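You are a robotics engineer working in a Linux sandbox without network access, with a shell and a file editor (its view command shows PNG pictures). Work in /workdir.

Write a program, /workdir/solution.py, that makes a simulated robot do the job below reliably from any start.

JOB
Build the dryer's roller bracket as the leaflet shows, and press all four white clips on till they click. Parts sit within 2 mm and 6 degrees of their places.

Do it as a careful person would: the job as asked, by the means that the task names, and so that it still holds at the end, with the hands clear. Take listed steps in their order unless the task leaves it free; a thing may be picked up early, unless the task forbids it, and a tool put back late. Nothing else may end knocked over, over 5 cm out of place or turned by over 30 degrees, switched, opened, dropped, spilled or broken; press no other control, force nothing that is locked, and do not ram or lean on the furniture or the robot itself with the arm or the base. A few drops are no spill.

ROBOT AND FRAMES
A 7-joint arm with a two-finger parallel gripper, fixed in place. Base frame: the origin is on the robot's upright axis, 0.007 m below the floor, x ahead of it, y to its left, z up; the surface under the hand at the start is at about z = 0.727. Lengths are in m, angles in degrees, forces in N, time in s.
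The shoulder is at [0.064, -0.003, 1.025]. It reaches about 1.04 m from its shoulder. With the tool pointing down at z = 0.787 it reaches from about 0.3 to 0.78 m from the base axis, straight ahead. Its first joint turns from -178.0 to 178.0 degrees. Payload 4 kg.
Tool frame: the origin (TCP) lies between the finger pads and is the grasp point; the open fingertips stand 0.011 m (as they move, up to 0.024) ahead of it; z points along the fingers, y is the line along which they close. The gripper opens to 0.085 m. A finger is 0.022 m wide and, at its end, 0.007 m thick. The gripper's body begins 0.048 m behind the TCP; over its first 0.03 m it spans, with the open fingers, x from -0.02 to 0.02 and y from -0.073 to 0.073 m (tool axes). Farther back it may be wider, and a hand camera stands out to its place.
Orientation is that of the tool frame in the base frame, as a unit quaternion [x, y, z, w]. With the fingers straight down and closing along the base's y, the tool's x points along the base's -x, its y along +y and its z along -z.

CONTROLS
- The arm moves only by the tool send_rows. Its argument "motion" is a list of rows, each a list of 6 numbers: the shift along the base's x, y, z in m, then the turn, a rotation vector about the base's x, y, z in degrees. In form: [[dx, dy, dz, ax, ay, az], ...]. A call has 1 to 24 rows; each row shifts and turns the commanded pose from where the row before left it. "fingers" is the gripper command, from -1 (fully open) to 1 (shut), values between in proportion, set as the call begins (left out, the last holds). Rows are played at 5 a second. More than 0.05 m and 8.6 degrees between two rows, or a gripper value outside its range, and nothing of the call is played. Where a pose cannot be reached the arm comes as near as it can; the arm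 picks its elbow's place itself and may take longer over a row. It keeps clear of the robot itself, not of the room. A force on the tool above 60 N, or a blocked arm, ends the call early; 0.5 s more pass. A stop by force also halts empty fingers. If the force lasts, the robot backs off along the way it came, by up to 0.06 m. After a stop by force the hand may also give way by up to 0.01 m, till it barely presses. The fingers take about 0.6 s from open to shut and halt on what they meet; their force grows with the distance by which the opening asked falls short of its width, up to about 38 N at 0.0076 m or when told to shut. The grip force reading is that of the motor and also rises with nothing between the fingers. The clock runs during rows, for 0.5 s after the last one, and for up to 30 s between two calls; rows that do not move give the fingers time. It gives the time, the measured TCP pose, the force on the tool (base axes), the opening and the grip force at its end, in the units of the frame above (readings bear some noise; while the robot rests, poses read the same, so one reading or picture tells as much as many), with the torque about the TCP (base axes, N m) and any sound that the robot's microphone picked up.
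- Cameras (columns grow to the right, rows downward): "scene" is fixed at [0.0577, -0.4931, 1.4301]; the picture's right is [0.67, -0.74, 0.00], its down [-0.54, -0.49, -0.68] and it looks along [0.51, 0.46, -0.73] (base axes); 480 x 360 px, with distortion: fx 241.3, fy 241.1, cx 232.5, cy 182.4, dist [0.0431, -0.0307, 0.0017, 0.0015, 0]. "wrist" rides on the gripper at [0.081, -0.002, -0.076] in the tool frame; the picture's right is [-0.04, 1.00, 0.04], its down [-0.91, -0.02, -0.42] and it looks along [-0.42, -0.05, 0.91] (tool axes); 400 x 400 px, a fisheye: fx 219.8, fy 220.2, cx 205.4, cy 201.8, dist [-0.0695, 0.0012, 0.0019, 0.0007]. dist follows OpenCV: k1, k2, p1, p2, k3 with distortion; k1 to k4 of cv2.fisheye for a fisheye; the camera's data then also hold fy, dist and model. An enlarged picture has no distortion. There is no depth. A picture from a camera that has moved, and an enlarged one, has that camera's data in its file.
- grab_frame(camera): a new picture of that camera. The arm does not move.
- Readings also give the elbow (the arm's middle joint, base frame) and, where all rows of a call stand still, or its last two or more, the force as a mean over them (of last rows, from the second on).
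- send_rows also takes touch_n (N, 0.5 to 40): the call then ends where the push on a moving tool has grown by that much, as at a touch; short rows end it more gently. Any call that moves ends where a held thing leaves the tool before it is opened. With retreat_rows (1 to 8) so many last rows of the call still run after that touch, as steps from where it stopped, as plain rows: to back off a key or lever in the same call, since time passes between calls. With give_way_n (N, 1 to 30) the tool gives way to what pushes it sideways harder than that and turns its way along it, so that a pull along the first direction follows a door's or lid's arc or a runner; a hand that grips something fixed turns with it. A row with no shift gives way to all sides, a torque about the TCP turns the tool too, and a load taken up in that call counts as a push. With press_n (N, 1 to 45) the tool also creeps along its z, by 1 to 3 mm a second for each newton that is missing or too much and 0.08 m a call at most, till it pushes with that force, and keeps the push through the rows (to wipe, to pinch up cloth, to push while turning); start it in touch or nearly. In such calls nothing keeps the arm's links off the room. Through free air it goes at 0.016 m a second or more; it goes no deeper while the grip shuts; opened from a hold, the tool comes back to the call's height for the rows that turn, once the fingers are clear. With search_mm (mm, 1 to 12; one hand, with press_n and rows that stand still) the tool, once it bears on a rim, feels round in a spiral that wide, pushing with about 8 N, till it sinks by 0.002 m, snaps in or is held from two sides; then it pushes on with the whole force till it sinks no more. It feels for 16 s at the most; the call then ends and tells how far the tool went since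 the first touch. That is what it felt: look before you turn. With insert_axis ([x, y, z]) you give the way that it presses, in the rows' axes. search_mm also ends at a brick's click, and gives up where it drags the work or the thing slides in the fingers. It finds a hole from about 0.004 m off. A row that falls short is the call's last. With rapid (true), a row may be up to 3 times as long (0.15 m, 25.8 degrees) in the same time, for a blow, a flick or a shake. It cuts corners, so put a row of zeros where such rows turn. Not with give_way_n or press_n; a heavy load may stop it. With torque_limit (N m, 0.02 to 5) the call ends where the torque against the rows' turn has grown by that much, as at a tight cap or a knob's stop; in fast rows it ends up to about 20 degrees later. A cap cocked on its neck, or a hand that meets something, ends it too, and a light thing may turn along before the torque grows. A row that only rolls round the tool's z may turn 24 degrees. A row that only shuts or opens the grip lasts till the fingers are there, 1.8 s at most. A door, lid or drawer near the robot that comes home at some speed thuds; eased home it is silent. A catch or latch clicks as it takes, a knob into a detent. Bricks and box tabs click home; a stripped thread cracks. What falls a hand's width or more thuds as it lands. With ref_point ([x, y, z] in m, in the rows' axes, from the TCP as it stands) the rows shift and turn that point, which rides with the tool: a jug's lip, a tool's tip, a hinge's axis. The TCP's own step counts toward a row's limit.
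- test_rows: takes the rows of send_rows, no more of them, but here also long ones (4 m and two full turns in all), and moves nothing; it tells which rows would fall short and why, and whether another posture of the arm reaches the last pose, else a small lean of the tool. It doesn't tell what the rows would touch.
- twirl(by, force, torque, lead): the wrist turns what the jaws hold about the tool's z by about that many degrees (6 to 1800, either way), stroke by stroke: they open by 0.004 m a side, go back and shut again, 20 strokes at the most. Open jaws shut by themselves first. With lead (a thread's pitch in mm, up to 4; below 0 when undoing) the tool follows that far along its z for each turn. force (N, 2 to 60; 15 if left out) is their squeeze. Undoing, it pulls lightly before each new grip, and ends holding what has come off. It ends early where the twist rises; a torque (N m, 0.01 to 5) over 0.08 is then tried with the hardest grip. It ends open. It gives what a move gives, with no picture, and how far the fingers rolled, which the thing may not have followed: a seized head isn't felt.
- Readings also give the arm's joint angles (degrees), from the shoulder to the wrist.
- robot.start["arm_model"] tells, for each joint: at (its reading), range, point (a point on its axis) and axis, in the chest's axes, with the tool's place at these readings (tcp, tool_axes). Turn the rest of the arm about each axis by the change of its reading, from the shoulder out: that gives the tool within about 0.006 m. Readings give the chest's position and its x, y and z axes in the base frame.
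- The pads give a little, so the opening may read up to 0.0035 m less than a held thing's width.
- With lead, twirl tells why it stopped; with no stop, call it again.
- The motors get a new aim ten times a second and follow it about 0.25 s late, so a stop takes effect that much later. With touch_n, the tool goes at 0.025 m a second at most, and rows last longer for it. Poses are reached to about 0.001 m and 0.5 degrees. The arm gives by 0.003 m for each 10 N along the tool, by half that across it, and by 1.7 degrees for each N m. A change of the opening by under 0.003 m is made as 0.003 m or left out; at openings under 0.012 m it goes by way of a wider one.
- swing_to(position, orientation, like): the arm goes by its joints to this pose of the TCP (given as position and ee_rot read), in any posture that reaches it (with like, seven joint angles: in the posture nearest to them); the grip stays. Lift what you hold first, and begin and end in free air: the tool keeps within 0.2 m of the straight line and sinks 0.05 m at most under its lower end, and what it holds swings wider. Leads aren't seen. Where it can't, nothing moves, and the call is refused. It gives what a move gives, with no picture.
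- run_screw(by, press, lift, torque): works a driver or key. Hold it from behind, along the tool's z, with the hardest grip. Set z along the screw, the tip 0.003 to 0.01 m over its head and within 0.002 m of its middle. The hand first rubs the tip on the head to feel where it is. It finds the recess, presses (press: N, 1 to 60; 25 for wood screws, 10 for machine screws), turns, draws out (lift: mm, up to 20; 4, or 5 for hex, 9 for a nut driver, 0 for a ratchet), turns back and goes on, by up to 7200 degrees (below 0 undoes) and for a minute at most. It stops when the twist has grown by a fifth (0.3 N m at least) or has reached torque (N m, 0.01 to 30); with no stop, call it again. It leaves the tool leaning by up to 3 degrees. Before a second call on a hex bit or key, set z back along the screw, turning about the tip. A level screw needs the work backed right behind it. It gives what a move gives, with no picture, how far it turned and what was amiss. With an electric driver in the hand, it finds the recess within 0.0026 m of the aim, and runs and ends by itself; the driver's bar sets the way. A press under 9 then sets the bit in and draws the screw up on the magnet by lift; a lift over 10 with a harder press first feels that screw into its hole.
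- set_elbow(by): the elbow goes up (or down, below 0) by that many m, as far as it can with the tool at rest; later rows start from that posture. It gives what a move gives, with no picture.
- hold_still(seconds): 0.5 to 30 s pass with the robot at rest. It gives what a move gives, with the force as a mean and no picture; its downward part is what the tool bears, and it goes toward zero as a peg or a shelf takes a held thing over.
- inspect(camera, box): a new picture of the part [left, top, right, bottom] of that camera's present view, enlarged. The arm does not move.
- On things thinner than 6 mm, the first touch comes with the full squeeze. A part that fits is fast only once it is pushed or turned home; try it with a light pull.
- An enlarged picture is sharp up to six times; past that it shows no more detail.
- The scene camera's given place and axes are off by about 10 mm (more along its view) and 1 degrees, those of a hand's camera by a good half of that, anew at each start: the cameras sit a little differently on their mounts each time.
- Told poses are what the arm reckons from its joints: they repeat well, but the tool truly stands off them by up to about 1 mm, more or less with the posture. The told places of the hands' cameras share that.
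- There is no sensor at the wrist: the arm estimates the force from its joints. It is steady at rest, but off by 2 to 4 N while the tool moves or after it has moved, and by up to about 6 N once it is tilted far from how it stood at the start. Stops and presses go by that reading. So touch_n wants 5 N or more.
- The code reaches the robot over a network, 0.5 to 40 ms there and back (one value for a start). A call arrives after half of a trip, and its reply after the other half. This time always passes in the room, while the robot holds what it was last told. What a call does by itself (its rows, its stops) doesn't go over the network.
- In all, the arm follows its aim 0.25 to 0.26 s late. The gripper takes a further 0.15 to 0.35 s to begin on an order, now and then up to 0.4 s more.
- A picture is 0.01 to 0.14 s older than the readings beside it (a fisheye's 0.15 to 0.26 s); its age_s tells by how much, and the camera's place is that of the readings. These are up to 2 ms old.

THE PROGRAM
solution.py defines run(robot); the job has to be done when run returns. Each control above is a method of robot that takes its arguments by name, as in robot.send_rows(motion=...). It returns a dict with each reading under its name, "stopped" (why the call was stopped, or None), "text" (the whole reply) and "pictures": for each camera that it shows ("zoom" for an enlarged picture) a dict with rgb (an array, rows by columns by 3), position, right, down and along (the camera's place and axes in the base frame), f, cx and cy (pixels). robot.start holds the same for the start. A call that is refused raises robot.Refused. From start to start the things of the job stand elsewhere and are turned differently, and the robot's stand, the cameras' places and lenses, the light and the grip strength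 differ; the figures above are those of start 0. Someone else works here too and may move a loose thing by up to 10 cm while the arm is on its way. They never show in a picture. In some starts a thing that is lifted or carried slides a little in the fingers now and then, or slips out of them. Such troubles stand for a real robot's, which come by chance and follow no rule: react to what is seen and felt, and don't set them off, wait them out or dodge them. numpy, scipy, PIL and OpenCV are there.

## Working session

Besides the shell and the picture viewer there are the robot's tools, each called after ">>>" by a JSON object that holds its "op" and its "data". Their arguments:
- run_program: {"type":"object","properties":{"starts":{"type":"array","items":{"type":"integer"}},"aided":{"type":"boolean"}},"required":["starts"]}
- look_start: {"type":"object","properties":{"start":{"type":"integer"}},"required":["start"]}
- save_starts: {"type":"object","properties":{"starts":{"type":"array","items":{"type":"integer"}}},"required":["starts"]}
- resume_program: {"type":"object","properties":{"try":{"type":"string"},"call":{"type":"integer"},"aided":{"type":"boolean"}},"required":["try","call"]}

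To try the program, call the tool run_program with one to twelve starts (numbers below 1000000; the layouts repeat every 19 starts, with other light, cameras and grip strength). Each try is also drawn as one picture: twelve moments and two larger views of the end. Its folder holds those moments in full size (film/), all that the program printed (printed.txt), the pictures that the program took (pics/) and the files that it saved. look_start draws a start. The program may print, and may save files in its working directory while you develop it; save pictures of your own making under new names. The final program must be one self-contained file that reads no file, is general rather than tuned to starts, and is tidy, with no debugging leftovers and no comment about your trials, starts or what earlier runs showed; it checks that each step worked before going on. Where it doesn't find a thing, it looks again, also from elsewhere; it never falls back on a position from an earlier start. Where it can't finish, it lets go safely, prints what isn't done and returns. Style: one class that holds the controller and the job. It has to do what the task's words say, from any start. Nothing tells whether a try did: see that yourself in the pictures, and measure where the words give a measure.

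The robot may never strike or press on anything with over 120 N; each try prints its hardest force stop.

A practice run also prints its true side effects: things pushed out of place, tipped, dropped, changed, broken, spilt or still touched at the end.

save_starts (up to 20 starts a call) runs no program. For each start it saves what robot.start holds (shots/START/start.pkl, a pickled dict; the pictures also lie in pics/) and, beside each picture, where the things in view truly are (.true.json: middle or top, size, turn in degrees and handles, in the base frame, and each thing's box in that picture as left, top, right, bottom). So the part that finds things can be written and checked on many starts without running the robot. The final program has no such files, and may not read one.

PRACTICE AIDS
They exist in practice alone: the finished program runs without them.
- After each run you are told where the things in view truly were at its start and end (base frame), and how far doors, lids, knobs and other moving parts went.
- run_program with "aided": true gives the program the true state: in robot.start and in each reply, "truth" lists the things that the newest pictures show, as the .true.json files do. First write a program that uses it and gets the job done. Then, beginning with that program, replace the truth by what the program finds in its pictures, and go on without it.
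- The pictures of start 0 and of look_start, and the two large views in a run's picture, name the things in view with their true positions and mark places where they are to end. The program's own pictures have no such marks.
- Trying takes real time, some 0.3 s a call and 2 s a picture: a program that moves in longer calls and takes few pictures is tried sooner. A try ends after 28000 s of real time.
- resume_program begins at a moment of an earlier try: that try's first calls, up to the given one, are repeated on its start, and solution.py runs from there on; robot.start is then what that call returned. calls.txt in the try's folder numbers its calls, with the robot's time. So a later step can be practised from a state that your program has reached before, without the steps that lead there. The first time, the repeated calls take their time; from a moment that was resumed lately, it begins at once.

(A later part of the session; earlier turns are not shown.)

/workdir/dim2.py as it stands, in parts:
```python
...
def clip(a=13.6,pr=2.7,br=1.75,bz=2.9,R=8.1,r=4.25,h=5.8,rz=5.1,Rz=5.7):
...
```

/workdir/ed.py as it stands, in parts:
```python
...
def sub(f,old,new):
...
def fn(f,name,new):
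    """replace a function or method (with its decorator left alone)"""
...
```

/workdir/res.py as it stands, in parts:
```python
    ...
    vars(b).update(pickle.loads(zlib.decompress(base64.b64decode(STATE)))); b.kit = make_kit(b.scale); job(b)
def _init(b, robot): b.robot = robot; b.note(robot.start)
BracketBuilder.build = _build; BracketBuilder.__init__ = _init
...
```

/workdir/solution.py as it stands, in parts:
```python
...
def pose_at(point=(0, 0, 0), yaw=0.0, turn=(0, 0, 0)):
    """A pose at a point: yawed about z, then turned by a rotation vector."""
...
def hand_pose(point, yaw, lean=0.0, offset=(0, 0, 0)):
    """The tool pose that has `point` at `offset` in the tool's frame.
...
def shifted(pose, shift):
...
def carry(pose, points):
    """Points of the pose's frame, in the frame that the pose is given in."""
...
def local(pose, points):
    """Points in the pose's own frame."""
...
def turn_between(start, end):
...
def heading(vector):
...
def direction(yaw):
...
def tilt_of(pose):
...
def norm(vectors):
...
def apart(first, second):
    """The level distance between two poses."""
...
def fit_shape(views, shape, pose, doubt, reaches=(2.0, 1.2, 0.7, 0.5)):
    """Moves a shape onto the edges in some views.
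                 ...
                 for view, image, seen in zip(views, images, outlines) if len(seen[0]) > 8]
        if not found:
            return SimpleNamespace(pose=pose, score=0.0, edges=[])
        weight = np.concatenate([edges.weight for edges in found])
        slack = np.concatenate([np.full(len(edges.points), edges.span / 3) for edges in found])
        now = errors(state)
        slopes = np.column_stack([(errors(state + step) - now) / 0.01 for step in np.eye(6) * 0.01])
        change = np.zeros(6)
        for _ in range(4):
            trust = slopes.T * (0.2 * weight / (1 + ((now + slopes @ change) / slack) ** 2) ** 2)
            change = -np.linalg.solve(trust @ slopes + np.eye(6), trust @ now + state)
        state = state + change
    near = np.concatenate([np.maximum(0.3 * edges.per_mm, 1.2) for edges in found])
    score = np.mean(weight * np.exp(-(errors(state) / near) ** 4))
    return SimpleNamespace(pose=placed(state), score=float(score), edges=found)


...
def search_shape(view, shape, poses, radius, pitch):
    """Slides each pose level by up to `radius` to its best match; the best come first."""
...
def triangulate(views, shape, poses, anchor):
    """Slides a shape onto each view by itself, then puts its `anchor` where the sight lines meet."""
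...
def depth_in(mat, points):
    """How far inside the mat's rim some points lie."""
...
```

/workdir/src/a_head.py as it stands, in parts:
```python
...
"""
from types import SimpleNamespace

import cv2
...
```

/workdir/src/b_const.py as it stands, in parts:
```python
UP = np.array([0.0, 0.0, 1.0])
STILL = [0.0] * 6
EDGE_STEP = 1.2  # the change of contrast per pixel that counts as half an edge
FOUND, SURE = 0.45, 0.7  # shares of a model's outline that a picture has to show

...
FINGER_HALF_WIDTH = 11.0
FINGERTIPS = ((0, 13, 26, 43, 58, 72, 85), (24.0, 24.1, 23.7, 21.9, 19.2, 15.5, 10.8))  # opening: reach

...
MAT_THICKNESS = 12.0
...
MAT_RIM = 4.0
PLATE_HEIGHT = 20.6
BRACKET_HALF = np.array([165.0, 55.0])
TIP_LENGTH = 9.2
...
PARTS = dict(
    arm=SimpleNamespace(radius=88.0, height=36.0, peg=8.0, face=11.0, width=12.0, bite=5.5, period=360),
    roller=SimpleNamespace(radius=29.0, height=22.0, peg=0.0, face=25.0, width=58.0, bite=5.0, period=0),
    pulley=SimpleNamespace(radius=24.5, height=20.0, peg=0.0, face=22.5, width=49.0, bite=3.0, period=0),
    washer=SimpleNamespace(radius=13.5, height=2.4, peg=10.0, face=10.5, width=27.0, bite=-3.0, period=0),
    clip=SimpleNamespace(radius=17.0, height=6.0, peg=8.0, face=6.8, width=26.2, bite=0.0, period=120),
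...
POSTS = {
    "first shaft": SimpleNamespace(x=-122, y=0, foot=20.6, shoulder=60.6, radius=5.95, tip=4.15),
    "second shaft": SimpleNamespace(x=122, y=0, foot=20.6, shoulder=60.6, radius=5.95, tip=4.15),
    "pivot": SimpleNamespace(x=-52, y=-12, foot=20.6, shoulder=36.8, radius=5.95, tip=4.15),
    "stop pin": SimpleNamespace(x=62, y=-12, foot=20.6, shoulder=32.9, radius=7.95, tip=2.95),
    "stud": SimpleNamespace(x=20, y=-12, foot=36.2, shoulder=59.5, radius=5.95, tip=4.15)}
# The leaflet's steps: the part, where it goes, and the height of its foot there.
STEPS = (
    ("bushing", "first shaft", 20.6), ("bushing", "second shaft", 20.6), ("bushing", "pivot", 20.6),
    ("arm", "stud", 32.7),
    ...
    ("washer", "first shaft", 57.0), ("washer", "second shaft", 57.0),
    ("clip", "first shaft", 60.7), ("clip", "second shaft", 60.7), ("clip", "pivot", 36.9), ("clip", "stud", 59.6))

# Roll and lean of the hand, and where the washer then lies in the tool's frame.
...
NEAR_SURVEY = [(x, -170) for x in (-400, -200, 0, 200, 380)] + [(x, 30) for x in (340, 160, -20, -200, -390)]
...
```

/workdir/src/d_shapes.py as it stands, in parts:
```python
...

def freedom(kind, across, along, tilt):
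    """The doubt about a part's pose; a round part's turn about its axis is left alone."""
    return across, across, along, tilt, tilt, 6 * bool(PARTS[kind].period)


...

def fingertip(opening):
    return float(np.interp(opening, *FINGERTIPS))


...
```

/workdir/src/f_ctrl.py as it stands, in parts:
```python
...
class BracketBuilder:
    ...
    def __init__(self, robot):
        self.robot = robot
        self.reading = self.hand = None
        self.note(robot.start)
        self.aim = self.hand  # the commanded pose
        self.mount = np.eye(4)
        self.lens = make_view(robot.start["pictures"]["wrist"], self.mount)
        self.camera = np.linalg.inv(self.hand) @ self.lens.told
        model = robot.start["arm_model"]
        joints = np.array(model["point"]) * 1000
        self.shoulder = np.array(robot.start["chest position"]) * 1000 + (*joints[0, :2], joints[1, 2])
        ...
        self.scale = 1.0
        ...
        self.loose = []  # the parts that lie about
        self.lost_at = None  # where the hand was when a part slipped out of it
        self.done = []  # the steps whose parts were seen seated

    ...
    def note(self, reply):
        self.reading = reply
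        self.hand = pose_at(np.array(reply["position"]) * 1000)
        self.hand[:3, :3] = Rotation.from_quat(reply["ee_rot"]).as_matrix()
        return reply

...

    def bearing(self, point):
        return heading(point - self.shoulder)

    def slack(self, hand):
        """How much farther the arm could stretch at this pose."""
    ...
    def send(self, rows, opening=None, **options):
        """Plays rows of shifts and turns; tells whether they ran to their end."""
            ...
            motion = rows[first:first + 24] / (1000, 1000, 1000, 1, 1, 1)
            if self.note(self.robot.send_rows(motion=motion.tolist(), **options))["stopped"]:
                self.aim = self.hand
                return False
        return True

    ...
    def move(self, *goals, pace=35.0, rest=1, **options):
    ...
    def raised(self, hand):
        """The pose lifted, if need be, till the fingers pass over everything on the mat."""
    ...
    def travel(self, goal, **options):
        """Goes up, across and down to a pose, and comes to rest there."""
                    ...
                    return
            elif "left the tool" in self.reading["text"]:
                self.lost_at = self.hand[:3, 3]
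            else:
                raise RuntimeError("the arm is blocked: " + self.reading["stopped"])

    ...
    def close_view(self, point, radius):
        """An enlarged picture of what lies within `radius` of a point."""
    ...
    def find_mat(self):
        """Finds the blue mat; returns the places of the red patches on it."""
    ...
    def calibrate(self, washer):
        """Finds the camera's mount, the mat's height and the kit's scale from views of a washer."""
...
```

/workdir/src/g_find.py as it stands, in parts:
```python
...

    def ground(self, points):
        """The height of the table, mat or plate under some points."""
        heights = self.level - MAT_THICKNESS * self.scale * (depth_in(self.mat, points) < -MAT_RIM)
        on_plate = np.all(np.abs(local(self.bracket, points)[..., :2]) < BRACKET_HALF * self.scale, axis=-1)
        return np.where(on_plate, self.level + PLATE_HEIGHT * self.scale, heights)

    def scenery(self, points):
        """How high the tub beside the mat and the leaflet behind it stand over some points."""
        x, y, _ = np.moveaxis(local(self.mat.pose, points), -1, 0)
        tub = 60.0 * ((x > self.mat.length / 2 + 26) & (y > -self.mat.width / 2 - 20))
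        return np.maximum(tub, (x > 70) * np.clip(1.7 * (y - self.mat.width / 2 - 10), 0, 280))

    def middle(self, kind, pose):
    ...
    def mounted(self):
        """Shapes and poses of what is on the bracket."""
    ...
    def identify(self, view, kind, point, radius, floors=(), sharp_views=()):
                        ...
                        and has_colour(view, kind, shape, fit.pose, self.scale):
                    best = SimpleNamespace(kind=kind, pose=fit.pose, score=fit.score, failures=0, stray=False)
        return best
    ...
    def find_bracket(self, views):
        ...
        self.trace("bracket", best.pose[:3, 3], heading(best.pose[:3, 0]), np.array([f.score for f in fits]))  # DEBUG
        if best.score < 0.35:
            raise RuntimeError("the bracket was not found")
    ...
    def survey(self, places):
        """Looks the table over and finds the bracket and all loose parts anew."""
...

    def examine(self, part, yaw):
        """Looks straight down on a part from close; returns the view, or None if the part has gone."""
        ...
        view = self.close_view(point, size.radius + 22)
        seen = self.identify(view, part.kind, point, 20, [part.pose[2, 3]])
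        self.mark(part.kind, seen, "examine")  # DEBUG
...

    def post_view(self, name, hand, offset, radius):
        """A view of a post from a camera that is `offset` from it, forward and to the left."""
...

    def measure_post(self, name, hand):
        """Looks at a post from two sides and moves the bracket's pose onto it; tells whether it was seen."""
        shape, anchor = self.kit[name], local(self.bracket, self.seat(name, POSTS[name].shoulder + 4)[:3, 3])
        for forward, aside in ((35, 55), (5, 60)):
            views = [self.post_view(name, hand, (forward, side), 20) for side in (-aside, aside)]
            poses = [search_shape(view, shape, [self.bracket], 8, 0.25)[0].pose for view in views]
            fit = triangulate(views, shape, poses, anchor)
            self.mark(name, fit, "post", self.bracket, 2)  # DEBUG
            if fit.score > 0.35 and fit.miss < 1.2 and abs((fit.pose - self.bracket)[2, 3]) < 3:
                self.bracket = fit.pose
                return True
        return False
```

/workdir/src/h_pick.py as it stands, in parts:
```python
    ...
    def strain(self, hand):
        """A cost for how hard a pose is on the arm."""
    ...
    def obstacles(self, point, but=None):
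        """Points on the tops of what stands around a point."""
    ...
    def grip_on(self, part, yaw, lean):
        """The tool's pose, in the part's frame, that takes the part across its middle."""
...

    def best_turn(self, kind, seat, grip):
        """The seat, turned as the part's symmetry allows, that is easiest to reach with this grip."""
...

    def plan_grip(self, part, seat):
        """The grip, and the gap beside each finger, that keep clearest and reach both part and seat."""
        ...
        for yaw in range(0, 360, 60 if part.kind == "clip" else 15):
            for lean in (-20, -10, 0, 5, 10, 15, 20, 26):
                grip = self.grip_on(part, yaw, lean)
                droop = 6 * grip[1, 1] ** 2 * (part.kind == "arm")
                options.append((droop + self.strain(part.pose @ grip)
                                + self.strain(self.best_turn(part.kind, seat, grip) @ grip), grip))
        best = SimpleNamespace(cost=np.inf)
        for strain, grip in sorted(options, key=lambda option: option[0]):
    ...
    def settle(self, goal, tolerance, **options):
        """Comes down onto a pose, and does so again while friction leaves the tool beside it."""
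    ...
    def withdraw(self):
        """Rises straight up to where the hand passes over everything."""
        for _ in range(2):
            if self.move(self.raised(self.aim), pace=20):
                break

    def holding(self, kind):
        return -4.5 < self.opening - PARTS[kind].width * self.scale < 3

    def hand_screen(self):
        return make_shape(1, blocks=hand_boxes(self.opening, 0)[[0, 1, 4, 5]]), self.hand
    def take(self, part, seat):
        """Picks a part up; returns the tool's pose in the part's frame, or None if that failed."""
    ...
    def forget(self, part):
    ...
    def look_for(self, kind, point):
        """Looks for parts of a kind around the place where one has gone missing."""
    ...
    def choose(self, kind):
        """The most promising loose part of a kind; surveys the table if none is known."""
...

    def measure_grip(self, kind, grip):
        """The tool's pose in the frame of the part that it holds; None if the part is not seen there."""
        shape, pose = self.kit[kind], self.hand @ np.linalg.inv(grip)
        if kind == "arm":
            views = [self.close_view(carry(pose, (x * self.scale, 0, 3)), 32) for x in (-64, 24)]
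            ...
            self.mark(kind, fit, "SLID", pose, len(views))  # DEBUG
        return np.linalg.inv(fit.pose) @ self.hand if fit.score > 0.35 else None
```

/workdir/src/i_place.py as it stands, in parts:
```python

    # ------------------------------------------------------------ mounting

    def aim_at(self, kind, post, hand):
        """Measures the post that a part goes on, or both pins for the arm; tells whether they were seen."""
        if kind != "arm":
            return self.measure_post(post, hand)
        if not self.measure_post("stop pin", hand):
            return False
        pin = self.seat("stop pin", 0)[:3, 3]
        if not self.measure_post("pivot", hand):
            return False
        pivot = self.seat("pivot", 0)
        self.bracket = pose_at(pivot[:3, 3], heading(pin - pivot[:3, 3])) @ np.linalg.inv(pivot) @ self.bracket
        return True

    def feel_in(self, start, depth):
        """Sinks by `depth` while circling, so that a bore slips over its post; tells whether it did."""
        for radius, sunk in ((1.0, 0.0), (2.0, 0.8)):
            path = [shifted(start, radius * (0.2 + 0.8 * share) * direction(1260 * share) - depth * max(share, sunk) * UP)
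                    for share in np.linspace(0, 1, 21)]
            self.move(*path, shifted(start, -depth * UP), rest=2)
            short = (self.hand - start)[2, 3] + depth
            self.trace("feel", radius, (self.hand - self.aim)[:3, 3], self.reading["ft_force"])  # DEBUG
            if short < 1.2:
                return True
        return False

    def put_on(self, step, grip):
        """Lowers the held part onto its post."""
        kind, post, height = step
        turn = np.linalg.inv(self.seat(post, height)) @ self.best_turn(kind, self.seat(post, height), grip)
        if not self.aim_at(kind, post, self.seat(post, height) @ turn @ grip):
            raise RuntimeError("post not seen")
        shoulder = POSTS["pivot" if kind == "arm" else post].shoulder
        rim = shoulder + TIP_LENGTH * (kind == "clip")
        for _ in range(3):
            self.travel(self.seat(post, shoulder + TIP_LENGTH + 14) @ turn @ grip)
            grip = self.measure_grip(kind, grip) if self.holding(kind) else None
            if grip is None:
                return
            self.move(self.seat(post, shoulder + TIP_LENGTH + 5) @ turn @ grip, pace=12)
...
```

View /workdir/v/m.png

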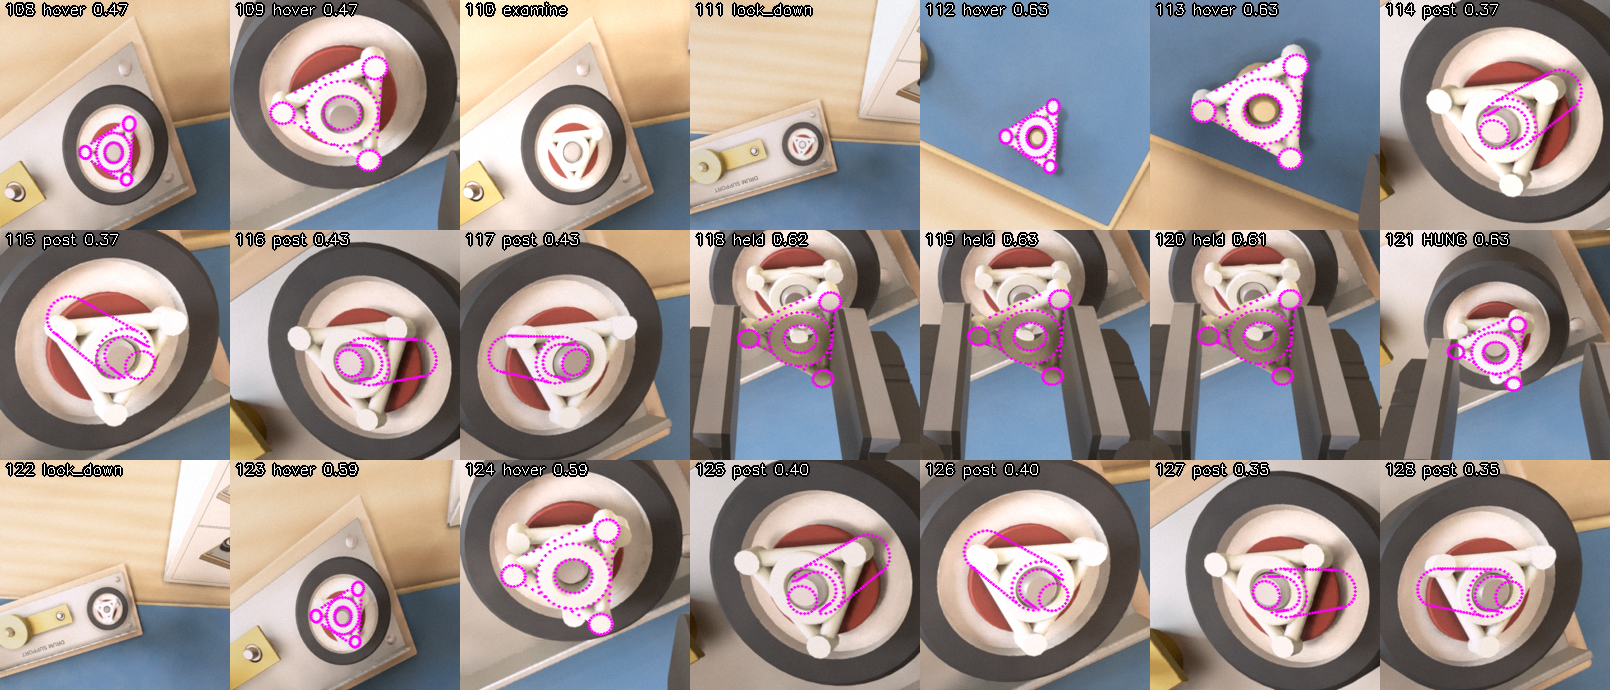

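```bash
cd /workdir && cat ed.py build.py && cp -r src src_014 && cat > e1.py <<'EOF'
from ed import *
sub('a_head.py','from types import SimpleNamespace\n','from collections import namedtuple\nfrom types import SimpleNamespace\n')
sub('b_const.py','''STEPS = (
    ("bushing", "first''','''Step = namedtuple("Step", "kind post height")
STEPS = [Step(*step) for step in (
    ("bushing", "first''')
sub('b_const.py','''    ("clip", "first shaft", 60.7), ("clip", "second shaft", 60.7), ("clip", "pivot", 36.9), ("clip", "stud", 59.6))''',
'''    ("clip", "first shaft", 60.7), ("clip", "second shaft", 60.7),
    ("clip", "pivot", 36.9), ("clip", "stud", 59.6))]''')
sub('d_shapes.py','''def fingertip(opening):''','''def posts_of(step):
    """The posts that pass through a step's part."""
    return ("stop pin", "pivot") if step.kind == "arm" else (step.post,)


def entry_of(step):
    """The height from which on a post guides the step's part."""
    return POSTS[posts_of(step)[-1]].shoulder + TIP_LENGTH * (step.kind == "clip")


def finger_corners(hand, opening):
    return carry(hand, [(x, y, fingertip(opening)) for x in (-FINGER_HALF_WIDTH, FINGER_HALF_WIDTH)
                        for y in (-opening / 2 - 7, opening / 2 + 7)])


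def fingertip(opening):''')
sub('f_ctrl.py','''        self.reading = self.hand = None
''','''        self.reading = self.hand = None
        self.clicks = 0  # how often a clip was heard to snap
''')
sub('f_ctrl.py','''        self.reading = reply
''','''        self.reading = reply
        self.clicks += any(word in str(reply.get("heard")) for word in ("snap", "click"))
''')
sub('f_ctrl.py','''        self.lost_at = None  # where the hand was when a part slipped out of it
''','''        self.held = None  # the part in the hand: its kind, the grip, and where it was last felt
''')
sub('f_ctrl.py','''            elif "left the tool" in self.reading["text"]:
                self.lost_at = self.hand[:3, 3]
            else:
''','''            elif "left the tool" not in self.reading["text"]:
''')
sub('f_ctrl.py','''            if self.note(self.robot.send_rows(motion=motion.tolist(), **options))["stopped"]:
''','''            holding = self.holding()
            self.note(self.robot.send_rows(motion=motion.tolist(), **options))
            if holding:
                self.held.place = self.hand[:3, 3]
            if self.reading["stopped"]:
''')
sub('f_ctrl.py','''    def bearing(self, point):''','''    def holding(self):
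        """Whether the fingers still bear on the part that they took."""
        return self.held is not None and -4.5 < self.opening - PARTS[self.held.kind].width * self.scale < 3

    def bearing(self, point):''')
fn('g_find.py','ground','''    def ground(self, points):
        """The height of the table, the mat, the plate or a mounted wheel under some points."""
        heights = -MAT_THICKNESS * (depth_in(self.mat, points) < -MAT_RIM)
        places = local(self.bracket, points)[..., :2] / self.scale
        heights = np.where(np.all(np.abs(places) < BRACKET_HALF, axis=-1), PLATE_HEIGHT, heights)
        for kind, post, height in self.done:
            if kind in ("roller", "pulley"):
                on_wheel = norm(places - (POSTS[post].x, POSTS[post].y)) < PARTS[kind].radius
                heights = np.where(on_wheel, height + PARTS[kind].height, heights)
        return self.level + heights * self.scale
''')
fn('g_find.py','post_view','''    def post_views(self, point, hand, radius, forward=35, aside=55):
        """Views of a point on a post from the left and from the right, with the hand turned like `hand`."""
        views = []
        for side in (-aside, aside):
            eye = carry(pose_at(point, heading(hand[:3, 0])), (forward, side, 0))
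            self.travel(self.raised(shifted(hand, eye - (hand @ self.camera @ self.mount)[:3, 3])))
            views.append(self.close_view(point, radius))
            views[-1].screens = self.mounted() + [self.hand_screen()]
        return views

    def locate(self, views, kind, pose):
        """Measures a part that two views show near a pose."""
        shape = self.kit[kind]
        fit = max((fit_shape(views, shape, shifted(pose, lift * UP), freedom(kind, 2, 4, 6))
                   for lift in (0, -3, 3)), key=lambda fit: fit.score)
        pose = fit.pose if tilt_of(fit.pose) > 5 else pose_at(fit.pose[:3, 3], heading(fit.pose[:3, 0]))
        return triangulate(views, shape, [pose, pose], PARTS[kind].height / 2 * self.scale * UP)
''')
fn('g_find.py','measure_post','''    def measure_post(self, name, hand):
        """Looks at a post from two sides and moves the bracket's pose onto it; tells whether it was seen."""
        shape, point = self.kit[name], self.seat(name, POSTS[name].shoulder)[:3, 3]
        for forward, aside in ((35, 55), (5, 60)):
            views = self.post_views(point, hand, 20, forward, aside)
            poses = [search_shape(view, shape, [self.bracket], 8, 0.25)[0].pose for view in views]
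            fit = triangulate(views, shape, poses, local(self.bracket, point + 4 * UP))
            self.mark(name, fit, "post", self.bracket, 2)  # DEBUG
            if fit.score > 0.35 and fit.miss < 1.2 and abs(fit.pose[2, 3] - self.level) < 3:
                self.bracket = fit.pose
                return True
        return False
''')
sub('h_pick.py','''    def holding(self, kind):
        return -4.5 < self.opening - PARTS[kind].width * self.scale < 3

''','')
fn('h_pick.py','grip_on','''    def grip_on(self, part, step, yaw, lean):
        """The tool's pose, in the part's frame, that takes the part across its middle."""
        size, tip = PARTS[part.kind], fingertip(PARTS[part.kind].width * self.scale)
        if abs(lean) > MOST_LEAN:
            return hand_pose(size.height / 2 * self.scale * UP, yaw, lean, (0, 0, tip - size.width / 4))
        bite = max(size.bite, step.height + 1.7 - entry_of(step))
        if tilt_of(part.pose) < 8:
            bite = max(bite, min(self.ground(part.pose[:3, 3]) - part.pose[2, 3], 0) + 0.2)
        back = 0.0 if size.period else np.clip(lean / 4, -5, 5)
        point = (bite + (FINGER_HALF_WIDTH - abs(back)) * abs(direction(lean)[1])) * UP
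        if part.kind == "clip":
            point = point + 3.6 * self.scale * direction(90 - 2 * yaw)
        return hand_pose(point, yaw, lean, (-back, 0, tip))
''')
fn('h_pick.py','best_turn','''    def best_turn(self, step, grip):
        """The turn on its seat, of those that the part's symmetry allows, that is easiest with this grip."""
        seat = self.seat(step.post, step.height)
        turns = [pose_at(yaw=yaw) for yaw in range(0, 360, PARTS[step.kind].period or 15)]
        return min(turns, key=lambda turn: self.strain(seat @ turn @ grip))

    def seat_strain(self, step, grip):
        """How hard it is to mount a part with this grip; at most as hard as to take it anew."""
        if 180 - tilt_of(grip) > MOST_LEAN:
            return REGRIP_COST
        return min(self.strain(self.seat(step.post, step.height) @ self.best_turn(step, grip) @ grip), REGRIP_COST)
''')
sub('b_const.py','FINGERTIPS =','MOST_LEAN = 32.0  # of the fingers against a part that is to be mounted\nREGRIP_COST = 40.0\nFINGERTIPS =')
sub('h_pick.py','def plan_grip(self, part, seat):','def plan_grip(self, part, step):')
sub('h_pick.py','''            for lean in (-20, -10, 0, 5, 10, 15, 20, 26):
                grip = self.grip_on(part, yaw, lean)
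                droop = 6 * grip[1, 1] ** 2 * (part.kind == "arm")
                options.append((droop + self.strain(part.pose @ grip)
                                + self.strain(self.best_turn(part.kind, seat, grip) @ grip), grip))
''','''            for lean in (-20, -10, 0, 5, 10, 15, 20, 26) + (45, 60, 75) * (tilt_of(part.pose) > 30):
                grip = self.grip_on(part, step, yaw, lean)
                droop = 6 * grip[1, 1] ** 2 * (part.kind == "arm")
                options.append((droop + self.strain(part.pose @ grip) + self.seat_strain(step, grip), grip))
''')
fn('h_pick.py','take','''    def take(self, part, step):
        """Picks a part up; tells whether the fingers got hold of it."""
        size = PARTS[part.kind]
        width = size.width * self.scale
        from_above = self.examine(part, heading((part.pose @ self.plan_grip(part, step).grip)[:3, 0]))
        if from_above is None:
            self.forget(part)
            self.look_for(part.kind, part.pose[:3, 3])
            return False
        plan = self.plan_grip(part, step)
        self.travel(shifted(part.pose @ plan.grip, (size.height + 22) * UP), opening=width + 2 * plan.gap)
        views = [from_above, self.close_view(self.middle(part.kind, part.pose), min(size.radius + 8, 55))]
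        views[1].screens = [self.hand_screen()]
        fit = self.locate(views, part.kind, part.pose)
        self.mark(part.kind, fit, "hover", part.pose, 2)  # DEBUG
        if fit.score < FAINT or fit.miss > 1.5:
            return False
        part.pose, goal = fit.pose, fit.pose @ plan.grip
        self.trace("plan", plan.cost, "gap", plan.gap, "lean", 180 - tilt_of(plan.grip), "slack", self.slack(goal))  # DEBUG
        self.move(shifted(goal, (size.height + 6) * UP))
        if self.settle(goal, 0.8, touch_n=8):
            self.send([STILL] * 4, opening=max(width - 10, 0))
            self.trace("closed", self.opening - width, self.reading["gripper_force"])  # DEBUG
            grip = np.linalg.inv(part.pose) @ self.hand
            grip = shifted(grip, grip[:3, 1] * (grip[:3, 1] @ (plan.grip - grip)[:3, 3]))
            self.held = SimpleNamespace(kind=part.kind, grip=grip, place=self.hand[:3, 3])
            if self.holding():
                self.forget(part)
                self.move(shifted(self.aim, 12 * UP), pace=5, rest=0)
                self.withdraw()
                return True
            self.let_go(plan.gap)
        self.withdraw()
        return False

    def let_go(self, gap=5.0):
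        kind, self.held = self.held.kind, None
        self.send([STILL] * 3, opening=PARTS[kind].width * self.scale + 2 * gap)
        self.withdraw()

    def free_spot(self):
        """A place on the mat, easy to reach, with as much room round it as the hand needs."""
        def cost(spot):
            points = self.obstacles(spot)
            room = norm((points - spot)[abs(points[:, 2] - self.level) > 2, :2]).min(initial=70)
            return self.strain(hand_pose(spot, self.bearing(spot))) + norm(spot - self.hand[:3, 3]) / 100 - room

        return min(carry(self.mat.pose, [(x, y, 0) for x in range(-330, 331, 30) for y in range(-90, 91, 30)]), key=cost)

    def set_down(self):
        """Lays the held part on the mat, as level as the hand can hold it."""
        kind, in_hand, spot = self.held.kind, np.linalg.inv(self.held.grip), self.free_spot()
        hand = min((hand_pose(spot, self.bearing(spot), lean, self.middle(kind, in_hand)) for lean in range(-20, 51, 5)),
                   key=lambda hand: tilt_of(hand @ in_hand))
        points = np.vstack([carry(hand @ in_hand, self.kit[kind].points), finger_corners(hand, self.opening)])
        goal = shifted(hand, (self.level + 1 - min(points[:, 2].min(), (hand @ in_hand)[2, 3])) * UP)
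        self.trace("SETDOWN", spot, tilt_of(hand @ in_hand))  # DEBUG
        self.travel(shifted(goal, 25 * UP))
        self.move(goal, pace=6, touch_n=8)
        self.let_go(8)
        return spot
''')
sub('b_const.py','FOUND, SURE = 0.45, 0.7','FAINT, FOUND, SURE = 0.35, 0.45, 0.7')
sub('g_find.py','fit.score > 0.35 and','fit.score > FAINT and')
sub('g_find.py','best.score < 0.35','best.score < FAINT')
sub('h_pick.py','''    def measure_grip(self, kind, grip):
        """The tool's pose in the frame of the part that it holds; None if the part is not seen there."""
        shape, pose = self.kit[kind], self.hand @ np.linalg.inv(grip)
''','''    def measure_grip(self):
        """Measures how the part sits in the fingers; tells whether it was seen there."""
        kind = self.held.kind
        shape, pose = self.kit[kind], self.hand @ np.linalg.inv(self.held.grip)
''')
sub('h_pick.py','''        return np.linalg.inv(fit.pose) @ self.hand if fit.score > 0.35 else None''','''        if fit.score > FAINT:
            self.held.grip = np.linalg.inv(fit.pose) @ self.hand
        return fit.score > FAINT''')
sub('h_pick.py','''        for _ in range(2):
            if self.move(self.raised(self.aim), pace=20):
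                break
''','''        for _ in range(2):
            if (self.raised(self.aim) - self.aim)[2, 3] > 1:
                self.move(self.raised(self.aim), pace=20)
''')
open('src/i_place.py','w').write('''
    # ------------------------------------------------------------ mounting

    def measure_posts(self, step, hand):
        """Moves the bracket's pose onto the posts that a part goes on; tells whether they were seen."""
        feet = []
        for post in posts_of(step):
            if not self.measure_post(post, hand):
                return False
            feet.append(self.seat(post, 0))
        if len(feet) == 2:
            pin, pivot = feet
            self.bracket = pose_at(pivot[:3, 3], heading((pin - pivot)[:3, 3])) @ np.linalg.inv(pivot) @ self.bracket
        return True

    def feel_in(self, start, depth):
        """Sinks by `depth` while circling, so that a bore slips over its post; tells whether it did."""
        for radius, sunk in ((1.0, 0.0), (2.0, 0.8)):
            path = [radius * (0.2 + 0.8 * share) * direction(1260 * share) - depth * max(share, sunk) * UP
                    for share in np.linspace(0, 1, 21)]
            self.move(*(shifted(start, shift) for shift in path + [-depth * UP]), rest=2)
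            self.trace("feel", radius, (self.hand - self.aim)[:3, 3], self.reading["ft_force"])  # DEBUG
            if (self.hand - start)[2, 3] + depth < 1.4:
                return True
        return False

    def lower(self, step, turn):
        """Lowers the held part from above its post to its seat; tells whether it slipped over the post."""
        def hand_at(height):
            return self.seat(step.post, height) @ turn @ self.held.grip

        end = step.height + max(0.3, 0.4 - finger_corners(self.held.grip, self.opening)[:, 2].min())
        begin = max(entry_of(step), end) + 1
        self.move(shifted(self.aim, (hand_at(begin) - self.aim)[:3, 3] * (1, 1, 0) - 9 * UP), pace=12)
        if not (self.settle(hand_at(begin), 0.5, touch_n=8) and self.feel_in(hand_at(begin), min(begin - end, 4.5))):
            return False
        way = np.r_[(self.hand - self.aim)[:2, 3], (hand_at(end) - self.aim)[2, 3]]
        self.move(shifted(self.aim, way), pace=5, rest=2, touch_n=10)
        self.trace("lowered", not self.reading["stopped"], (self.hand - hand_at(end))[:3, 3], self.reading["ft_force"])  # DEBUG
        return True

    def put_on(self, step):
        """Brings the held part onto its post; tells whether it got there."""
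        top = POSTS[posts_of(step)[-1]].shoulder + TIP_LENGTH
        for _ in range(4):
            if not self.holding() or self.seat_strain(step, self.held.grip) >= REGRIP_COST:
                break
            turn = self.best_turn(step, self.held.grip)
            if not self.measure_posts(step, self.seat(step.post, top) @ turn @ self.held.grip):
                self.survey(NEAR_SURVEY)
                continue
            self.travel(self.seat(step.post, top + 14) @ turn @ self.held.grip)
            if not (self.holding() and self.measure_grip()):
                break
            if self.seat_strain(step, self.held.grip) < REGRIP_COST and self.lower(step, turn):
                return True
            self.withdraw()
        return False

    def seated(self, step):
        """The pose of the step's part if two views show it in its place, else None."""
        size, seat = PARTS[step.kind], self.seat(step.post, step.height)
        for post in posts_of(step):
            point = self.seat(post, step.height + min(size.height, 10))[:3, 3]
            views = self.post_views(point, self.aim, min(size.radius, 29) + 8)
            for view in views:
                view.screens.append((self.kit[post], self.bracket))
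            fit = self.locate(views, step.kind, seat)
            self.mark(step.kind, fit, "seated", seat, 2)  # DEBUG
            self.trace("turned", turn_between(seat, fit.pose))  # DEBUG
            rise, turn = (fit.pose - seat)[2, 3], turn_between(seat, fit.pose)
            if fit.score < FAINT or abs(rise) > 1.8 + 2 * (step.kind == "clip") or abs(turn[2]) > 4 or norm(turn) > 9:
                return None
        return fit.pose

    def hanging(self, step):
        """The step's part if it is on its post in any way, else None."""
        seat = self.seat(step.post, step.height)
        part = make_part(step.kind, seat, 0.0)
        top = self.seat(step.post, POSTS[posts_of(step)[-1]].shoulder + TIP_LENGTH)[2, 3]
        seen = self.examine(part, self.bearing(seat[:3, 3]), np.arange(seat[2, 3], top + 3, 4))
        self.mark(step.kind, part if seen else None, "HUNG", seat)  # DEBUG
        return part if seen else None

    def mount_part(self, step):
        """Gets a part onto its seat; returns its pose there."""
        stuck = None
        for _ in range(10):
            self.trace("=====", tuple(step))  # DEBUG
            part = stuck or self.choose(step.kind)
            if self.take(part, step):
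                arrived, place = self.put_on(step), self.held.place
                if self.holding() and not arrived:
                    self.look_for(step.kind, self.set_down())
                    stuck = None
                    continue
                self.let_go()
            elif stuck:
                place = stuck.pose[:3, 3]
            else:
                part.failures += 1
                continue
            pose = self.seated(step)
            if pose is not None:
                return pose
            stuck = self.hanging(step)
            if not stuck:
                self.look_for(step.kind, place)
        raise RuntimeError(f"the {step.kind} would not go on")

    def press_clip(self, pose):
        """Presses on a clip's hub, a fingertip on each side of the post, till it clicks."""
        hub, clicks = carry(pose, PARTS["clip"].height * self.scale * UP), self.clicks
        start = min((hand_pose(hub + 2 * UP, self.bearing(hub), lean, (-FINGER_HALF_WIDTH * bool(lean), 0, fingertip(11)))
                     for lean in (0, 8, 14, 20, 26)), key=self.strain)
        self.travel(shifted(start, 10 * UP), opening=11)
        self.settle(start, 0.5)
        for _ in range(20):
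            force = np.array(self.reading["ft_force"])
            if self.clicks > clicks or force[2] > 50 or apart(self.hand, start) > 4 or (start - self.hand)[2, 3] > 8:
                break
            self.send([np.r_[force[:2] / 6 * (force[2] > 5), -min(3, (56 - force[2]) / 4), 0, 0, 0], STILL, STILL])
            self.trace("press", (self.hand - start)[:3, 3], self.reading["ft_force"], self.reading.get("heard"))  # DEBUG
        self.move(start, pace=6)
        self.send([STILL] * 2, opening=20)
        self.withdraw()

    def mount_clip(self, step):
        clicks = self.clicks
        pose = self.mount_part(step)
        for _ in range(3):
            if self.clicks == clicks and pose is not None:
                self.press_clip(pose)
                pose = self.seated(step)
        if self.clicks == clicks or pose is None:
            self.trace("UNSURE", step)  # DEBUG

    def assemble(self):
        for step in STEPS[len(self.done):]:
            if step.kind == "clip":
                self.mount_clip(step)
            else:
                self.mount_part(step)
            self.done.append(step)
            self.checkpoint()  # DEBUG

    def build(self):
        washers = self.find_mat()
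        if not any(self.calibrate(washer) for washer in sorted(washers, key=lambda point: abs(norm((point - self.shoulder)[:2]) - 540))):
            raise RuntimeError("the camera could not be calibrated")
        if (self.mat.pose[:3, 3] - self.shoulder) @ self.mat.pose[:3, 1] < 0:
            self.mat.pose = self.mat.pose @ pose_at(yaw=180)
        self.survey(NEAR_SURVEY)
        self.checkpoint()  # DEBUG
        self.assemble()
''')
sub('i_place.py','''        self.move(shifted(self.aim, (hand_at(begin) - self.aim)[:3, 3] * (1, 1, 0) - 9 * UP), pace=12)
''','''        self.move(hand_at(top_of(step) + 5), pace=12)
''')
sub('i_place.py','''        top = POSTS[posts_of(step)[-1]].shoulder + TIP_LENGTH
        for _ in range(4):''','''        for _ in range(4):''')
sub('i_place.py','self.seat(step.post, top) @','self.seat(step.post, step.height) @')
sub('i_place.py','top + 14','top_of(step) + 14')
sub('i_place.py','self.seat(step.post, POSTS[posts_of(step)[-1]].shoulder + TIP_LENGTH)[2, 3]','self.seat(step.post, top_of(step))[2, 3]')
sub('d_shapes.py','''def entry_of(step):
    """The height from which on a post guides the step's part."""
    return POSTS[posts_of(step)[-1]].shoulder + TIP_LENGTH * (step.kind == "clip")''','''def top_of(step):
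    return POSTS[posts_of(step)[-1]].shoulder + TIP_LENGTH


def entry_of(step):
    """The height from which on a post guides the step's part."""
    return top_of(step) - TIP_LENGTH * (step.kind != "clip")''')
sub('g_find.py','SimpleNamespace(kind=kind, pose=fit.pose, score=fit.score, failures=0, stray=False)','make_part(kind, fit.pose, fit.score)')
sub('d_shapes.py','''def freedom(''','''def make_part(kind, pose, score):
    """A loose part; a stray one has left the place where it was laid out."""
    return SimpleNamespace(kind=kind, pose=pose, score=score, failures=0, stray=False)


def freedom(''')
sub('g_find.py','def examine(self, part, yaw):','def examine(self, part, yaw, floors=()):')
sub('g_find.py','20, [part.pose[2, 3]])','20, [part.pose[2, 3], *floors])')
EOF
python3 e1.py && sed -i 's/def _init(b, robot): b.robot = robot;/def _init(b, robot): b.robot = robot; b.clicks = 0; b.held = None;/' res.py && python3 build.py && python3 -m pyflakes solution.py 2>&1 | head
```

```text
import re
def sub(f,old,new):
    s=open('/workdir/src/'+f).read(); assert s.count(old)==1,(f,old,s.count(old)); open('/workdir/src/'+f,'w').write(s.replace(old,new))
def fn(f,name,new):
    """replace a function or method (with its decorator left alone)"""
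    s=open('/workdir/src/'+f).read(); m=re.search(r'^( *)def '+name+r'\(.*?\n(?=\n*(?:\1[^ \n]|[^ \n]|\Z))',s,re.S|re.M); assert m,name
    open('/workdir/src/'+f,'w').write(s[:m.start()]+new.lstrip('\n')+s[m.end():])
def add(f,new): open('/workdir/src/'+f,'a').write(new)
"""python3 build.py [final | extra_file] : joins src/* into solution.py; lines ending in '# DEBUG' and dbg.py are left out of the final one"""
import glob,sys
src=''.join(open(f).read() for f in sorted(glob.glob('/workdir/src/[a-y]_*.py')))
if sys.argv[1:]==['final']:
    src=''.join(l for l in src.splitlines(True) if '# DEBUG' not in l)
else:
    src+='\n'+open('/workdir/dbg.py').read()+''.join(open(f).read() for f in sys.argv[1:])
compile(src,'solution.py','exec'); open('/workdir/solution.py','w').write(src); print(len(src.splitlines()),'lines')
1382 lines
python3.13: No module named pyflakes
```

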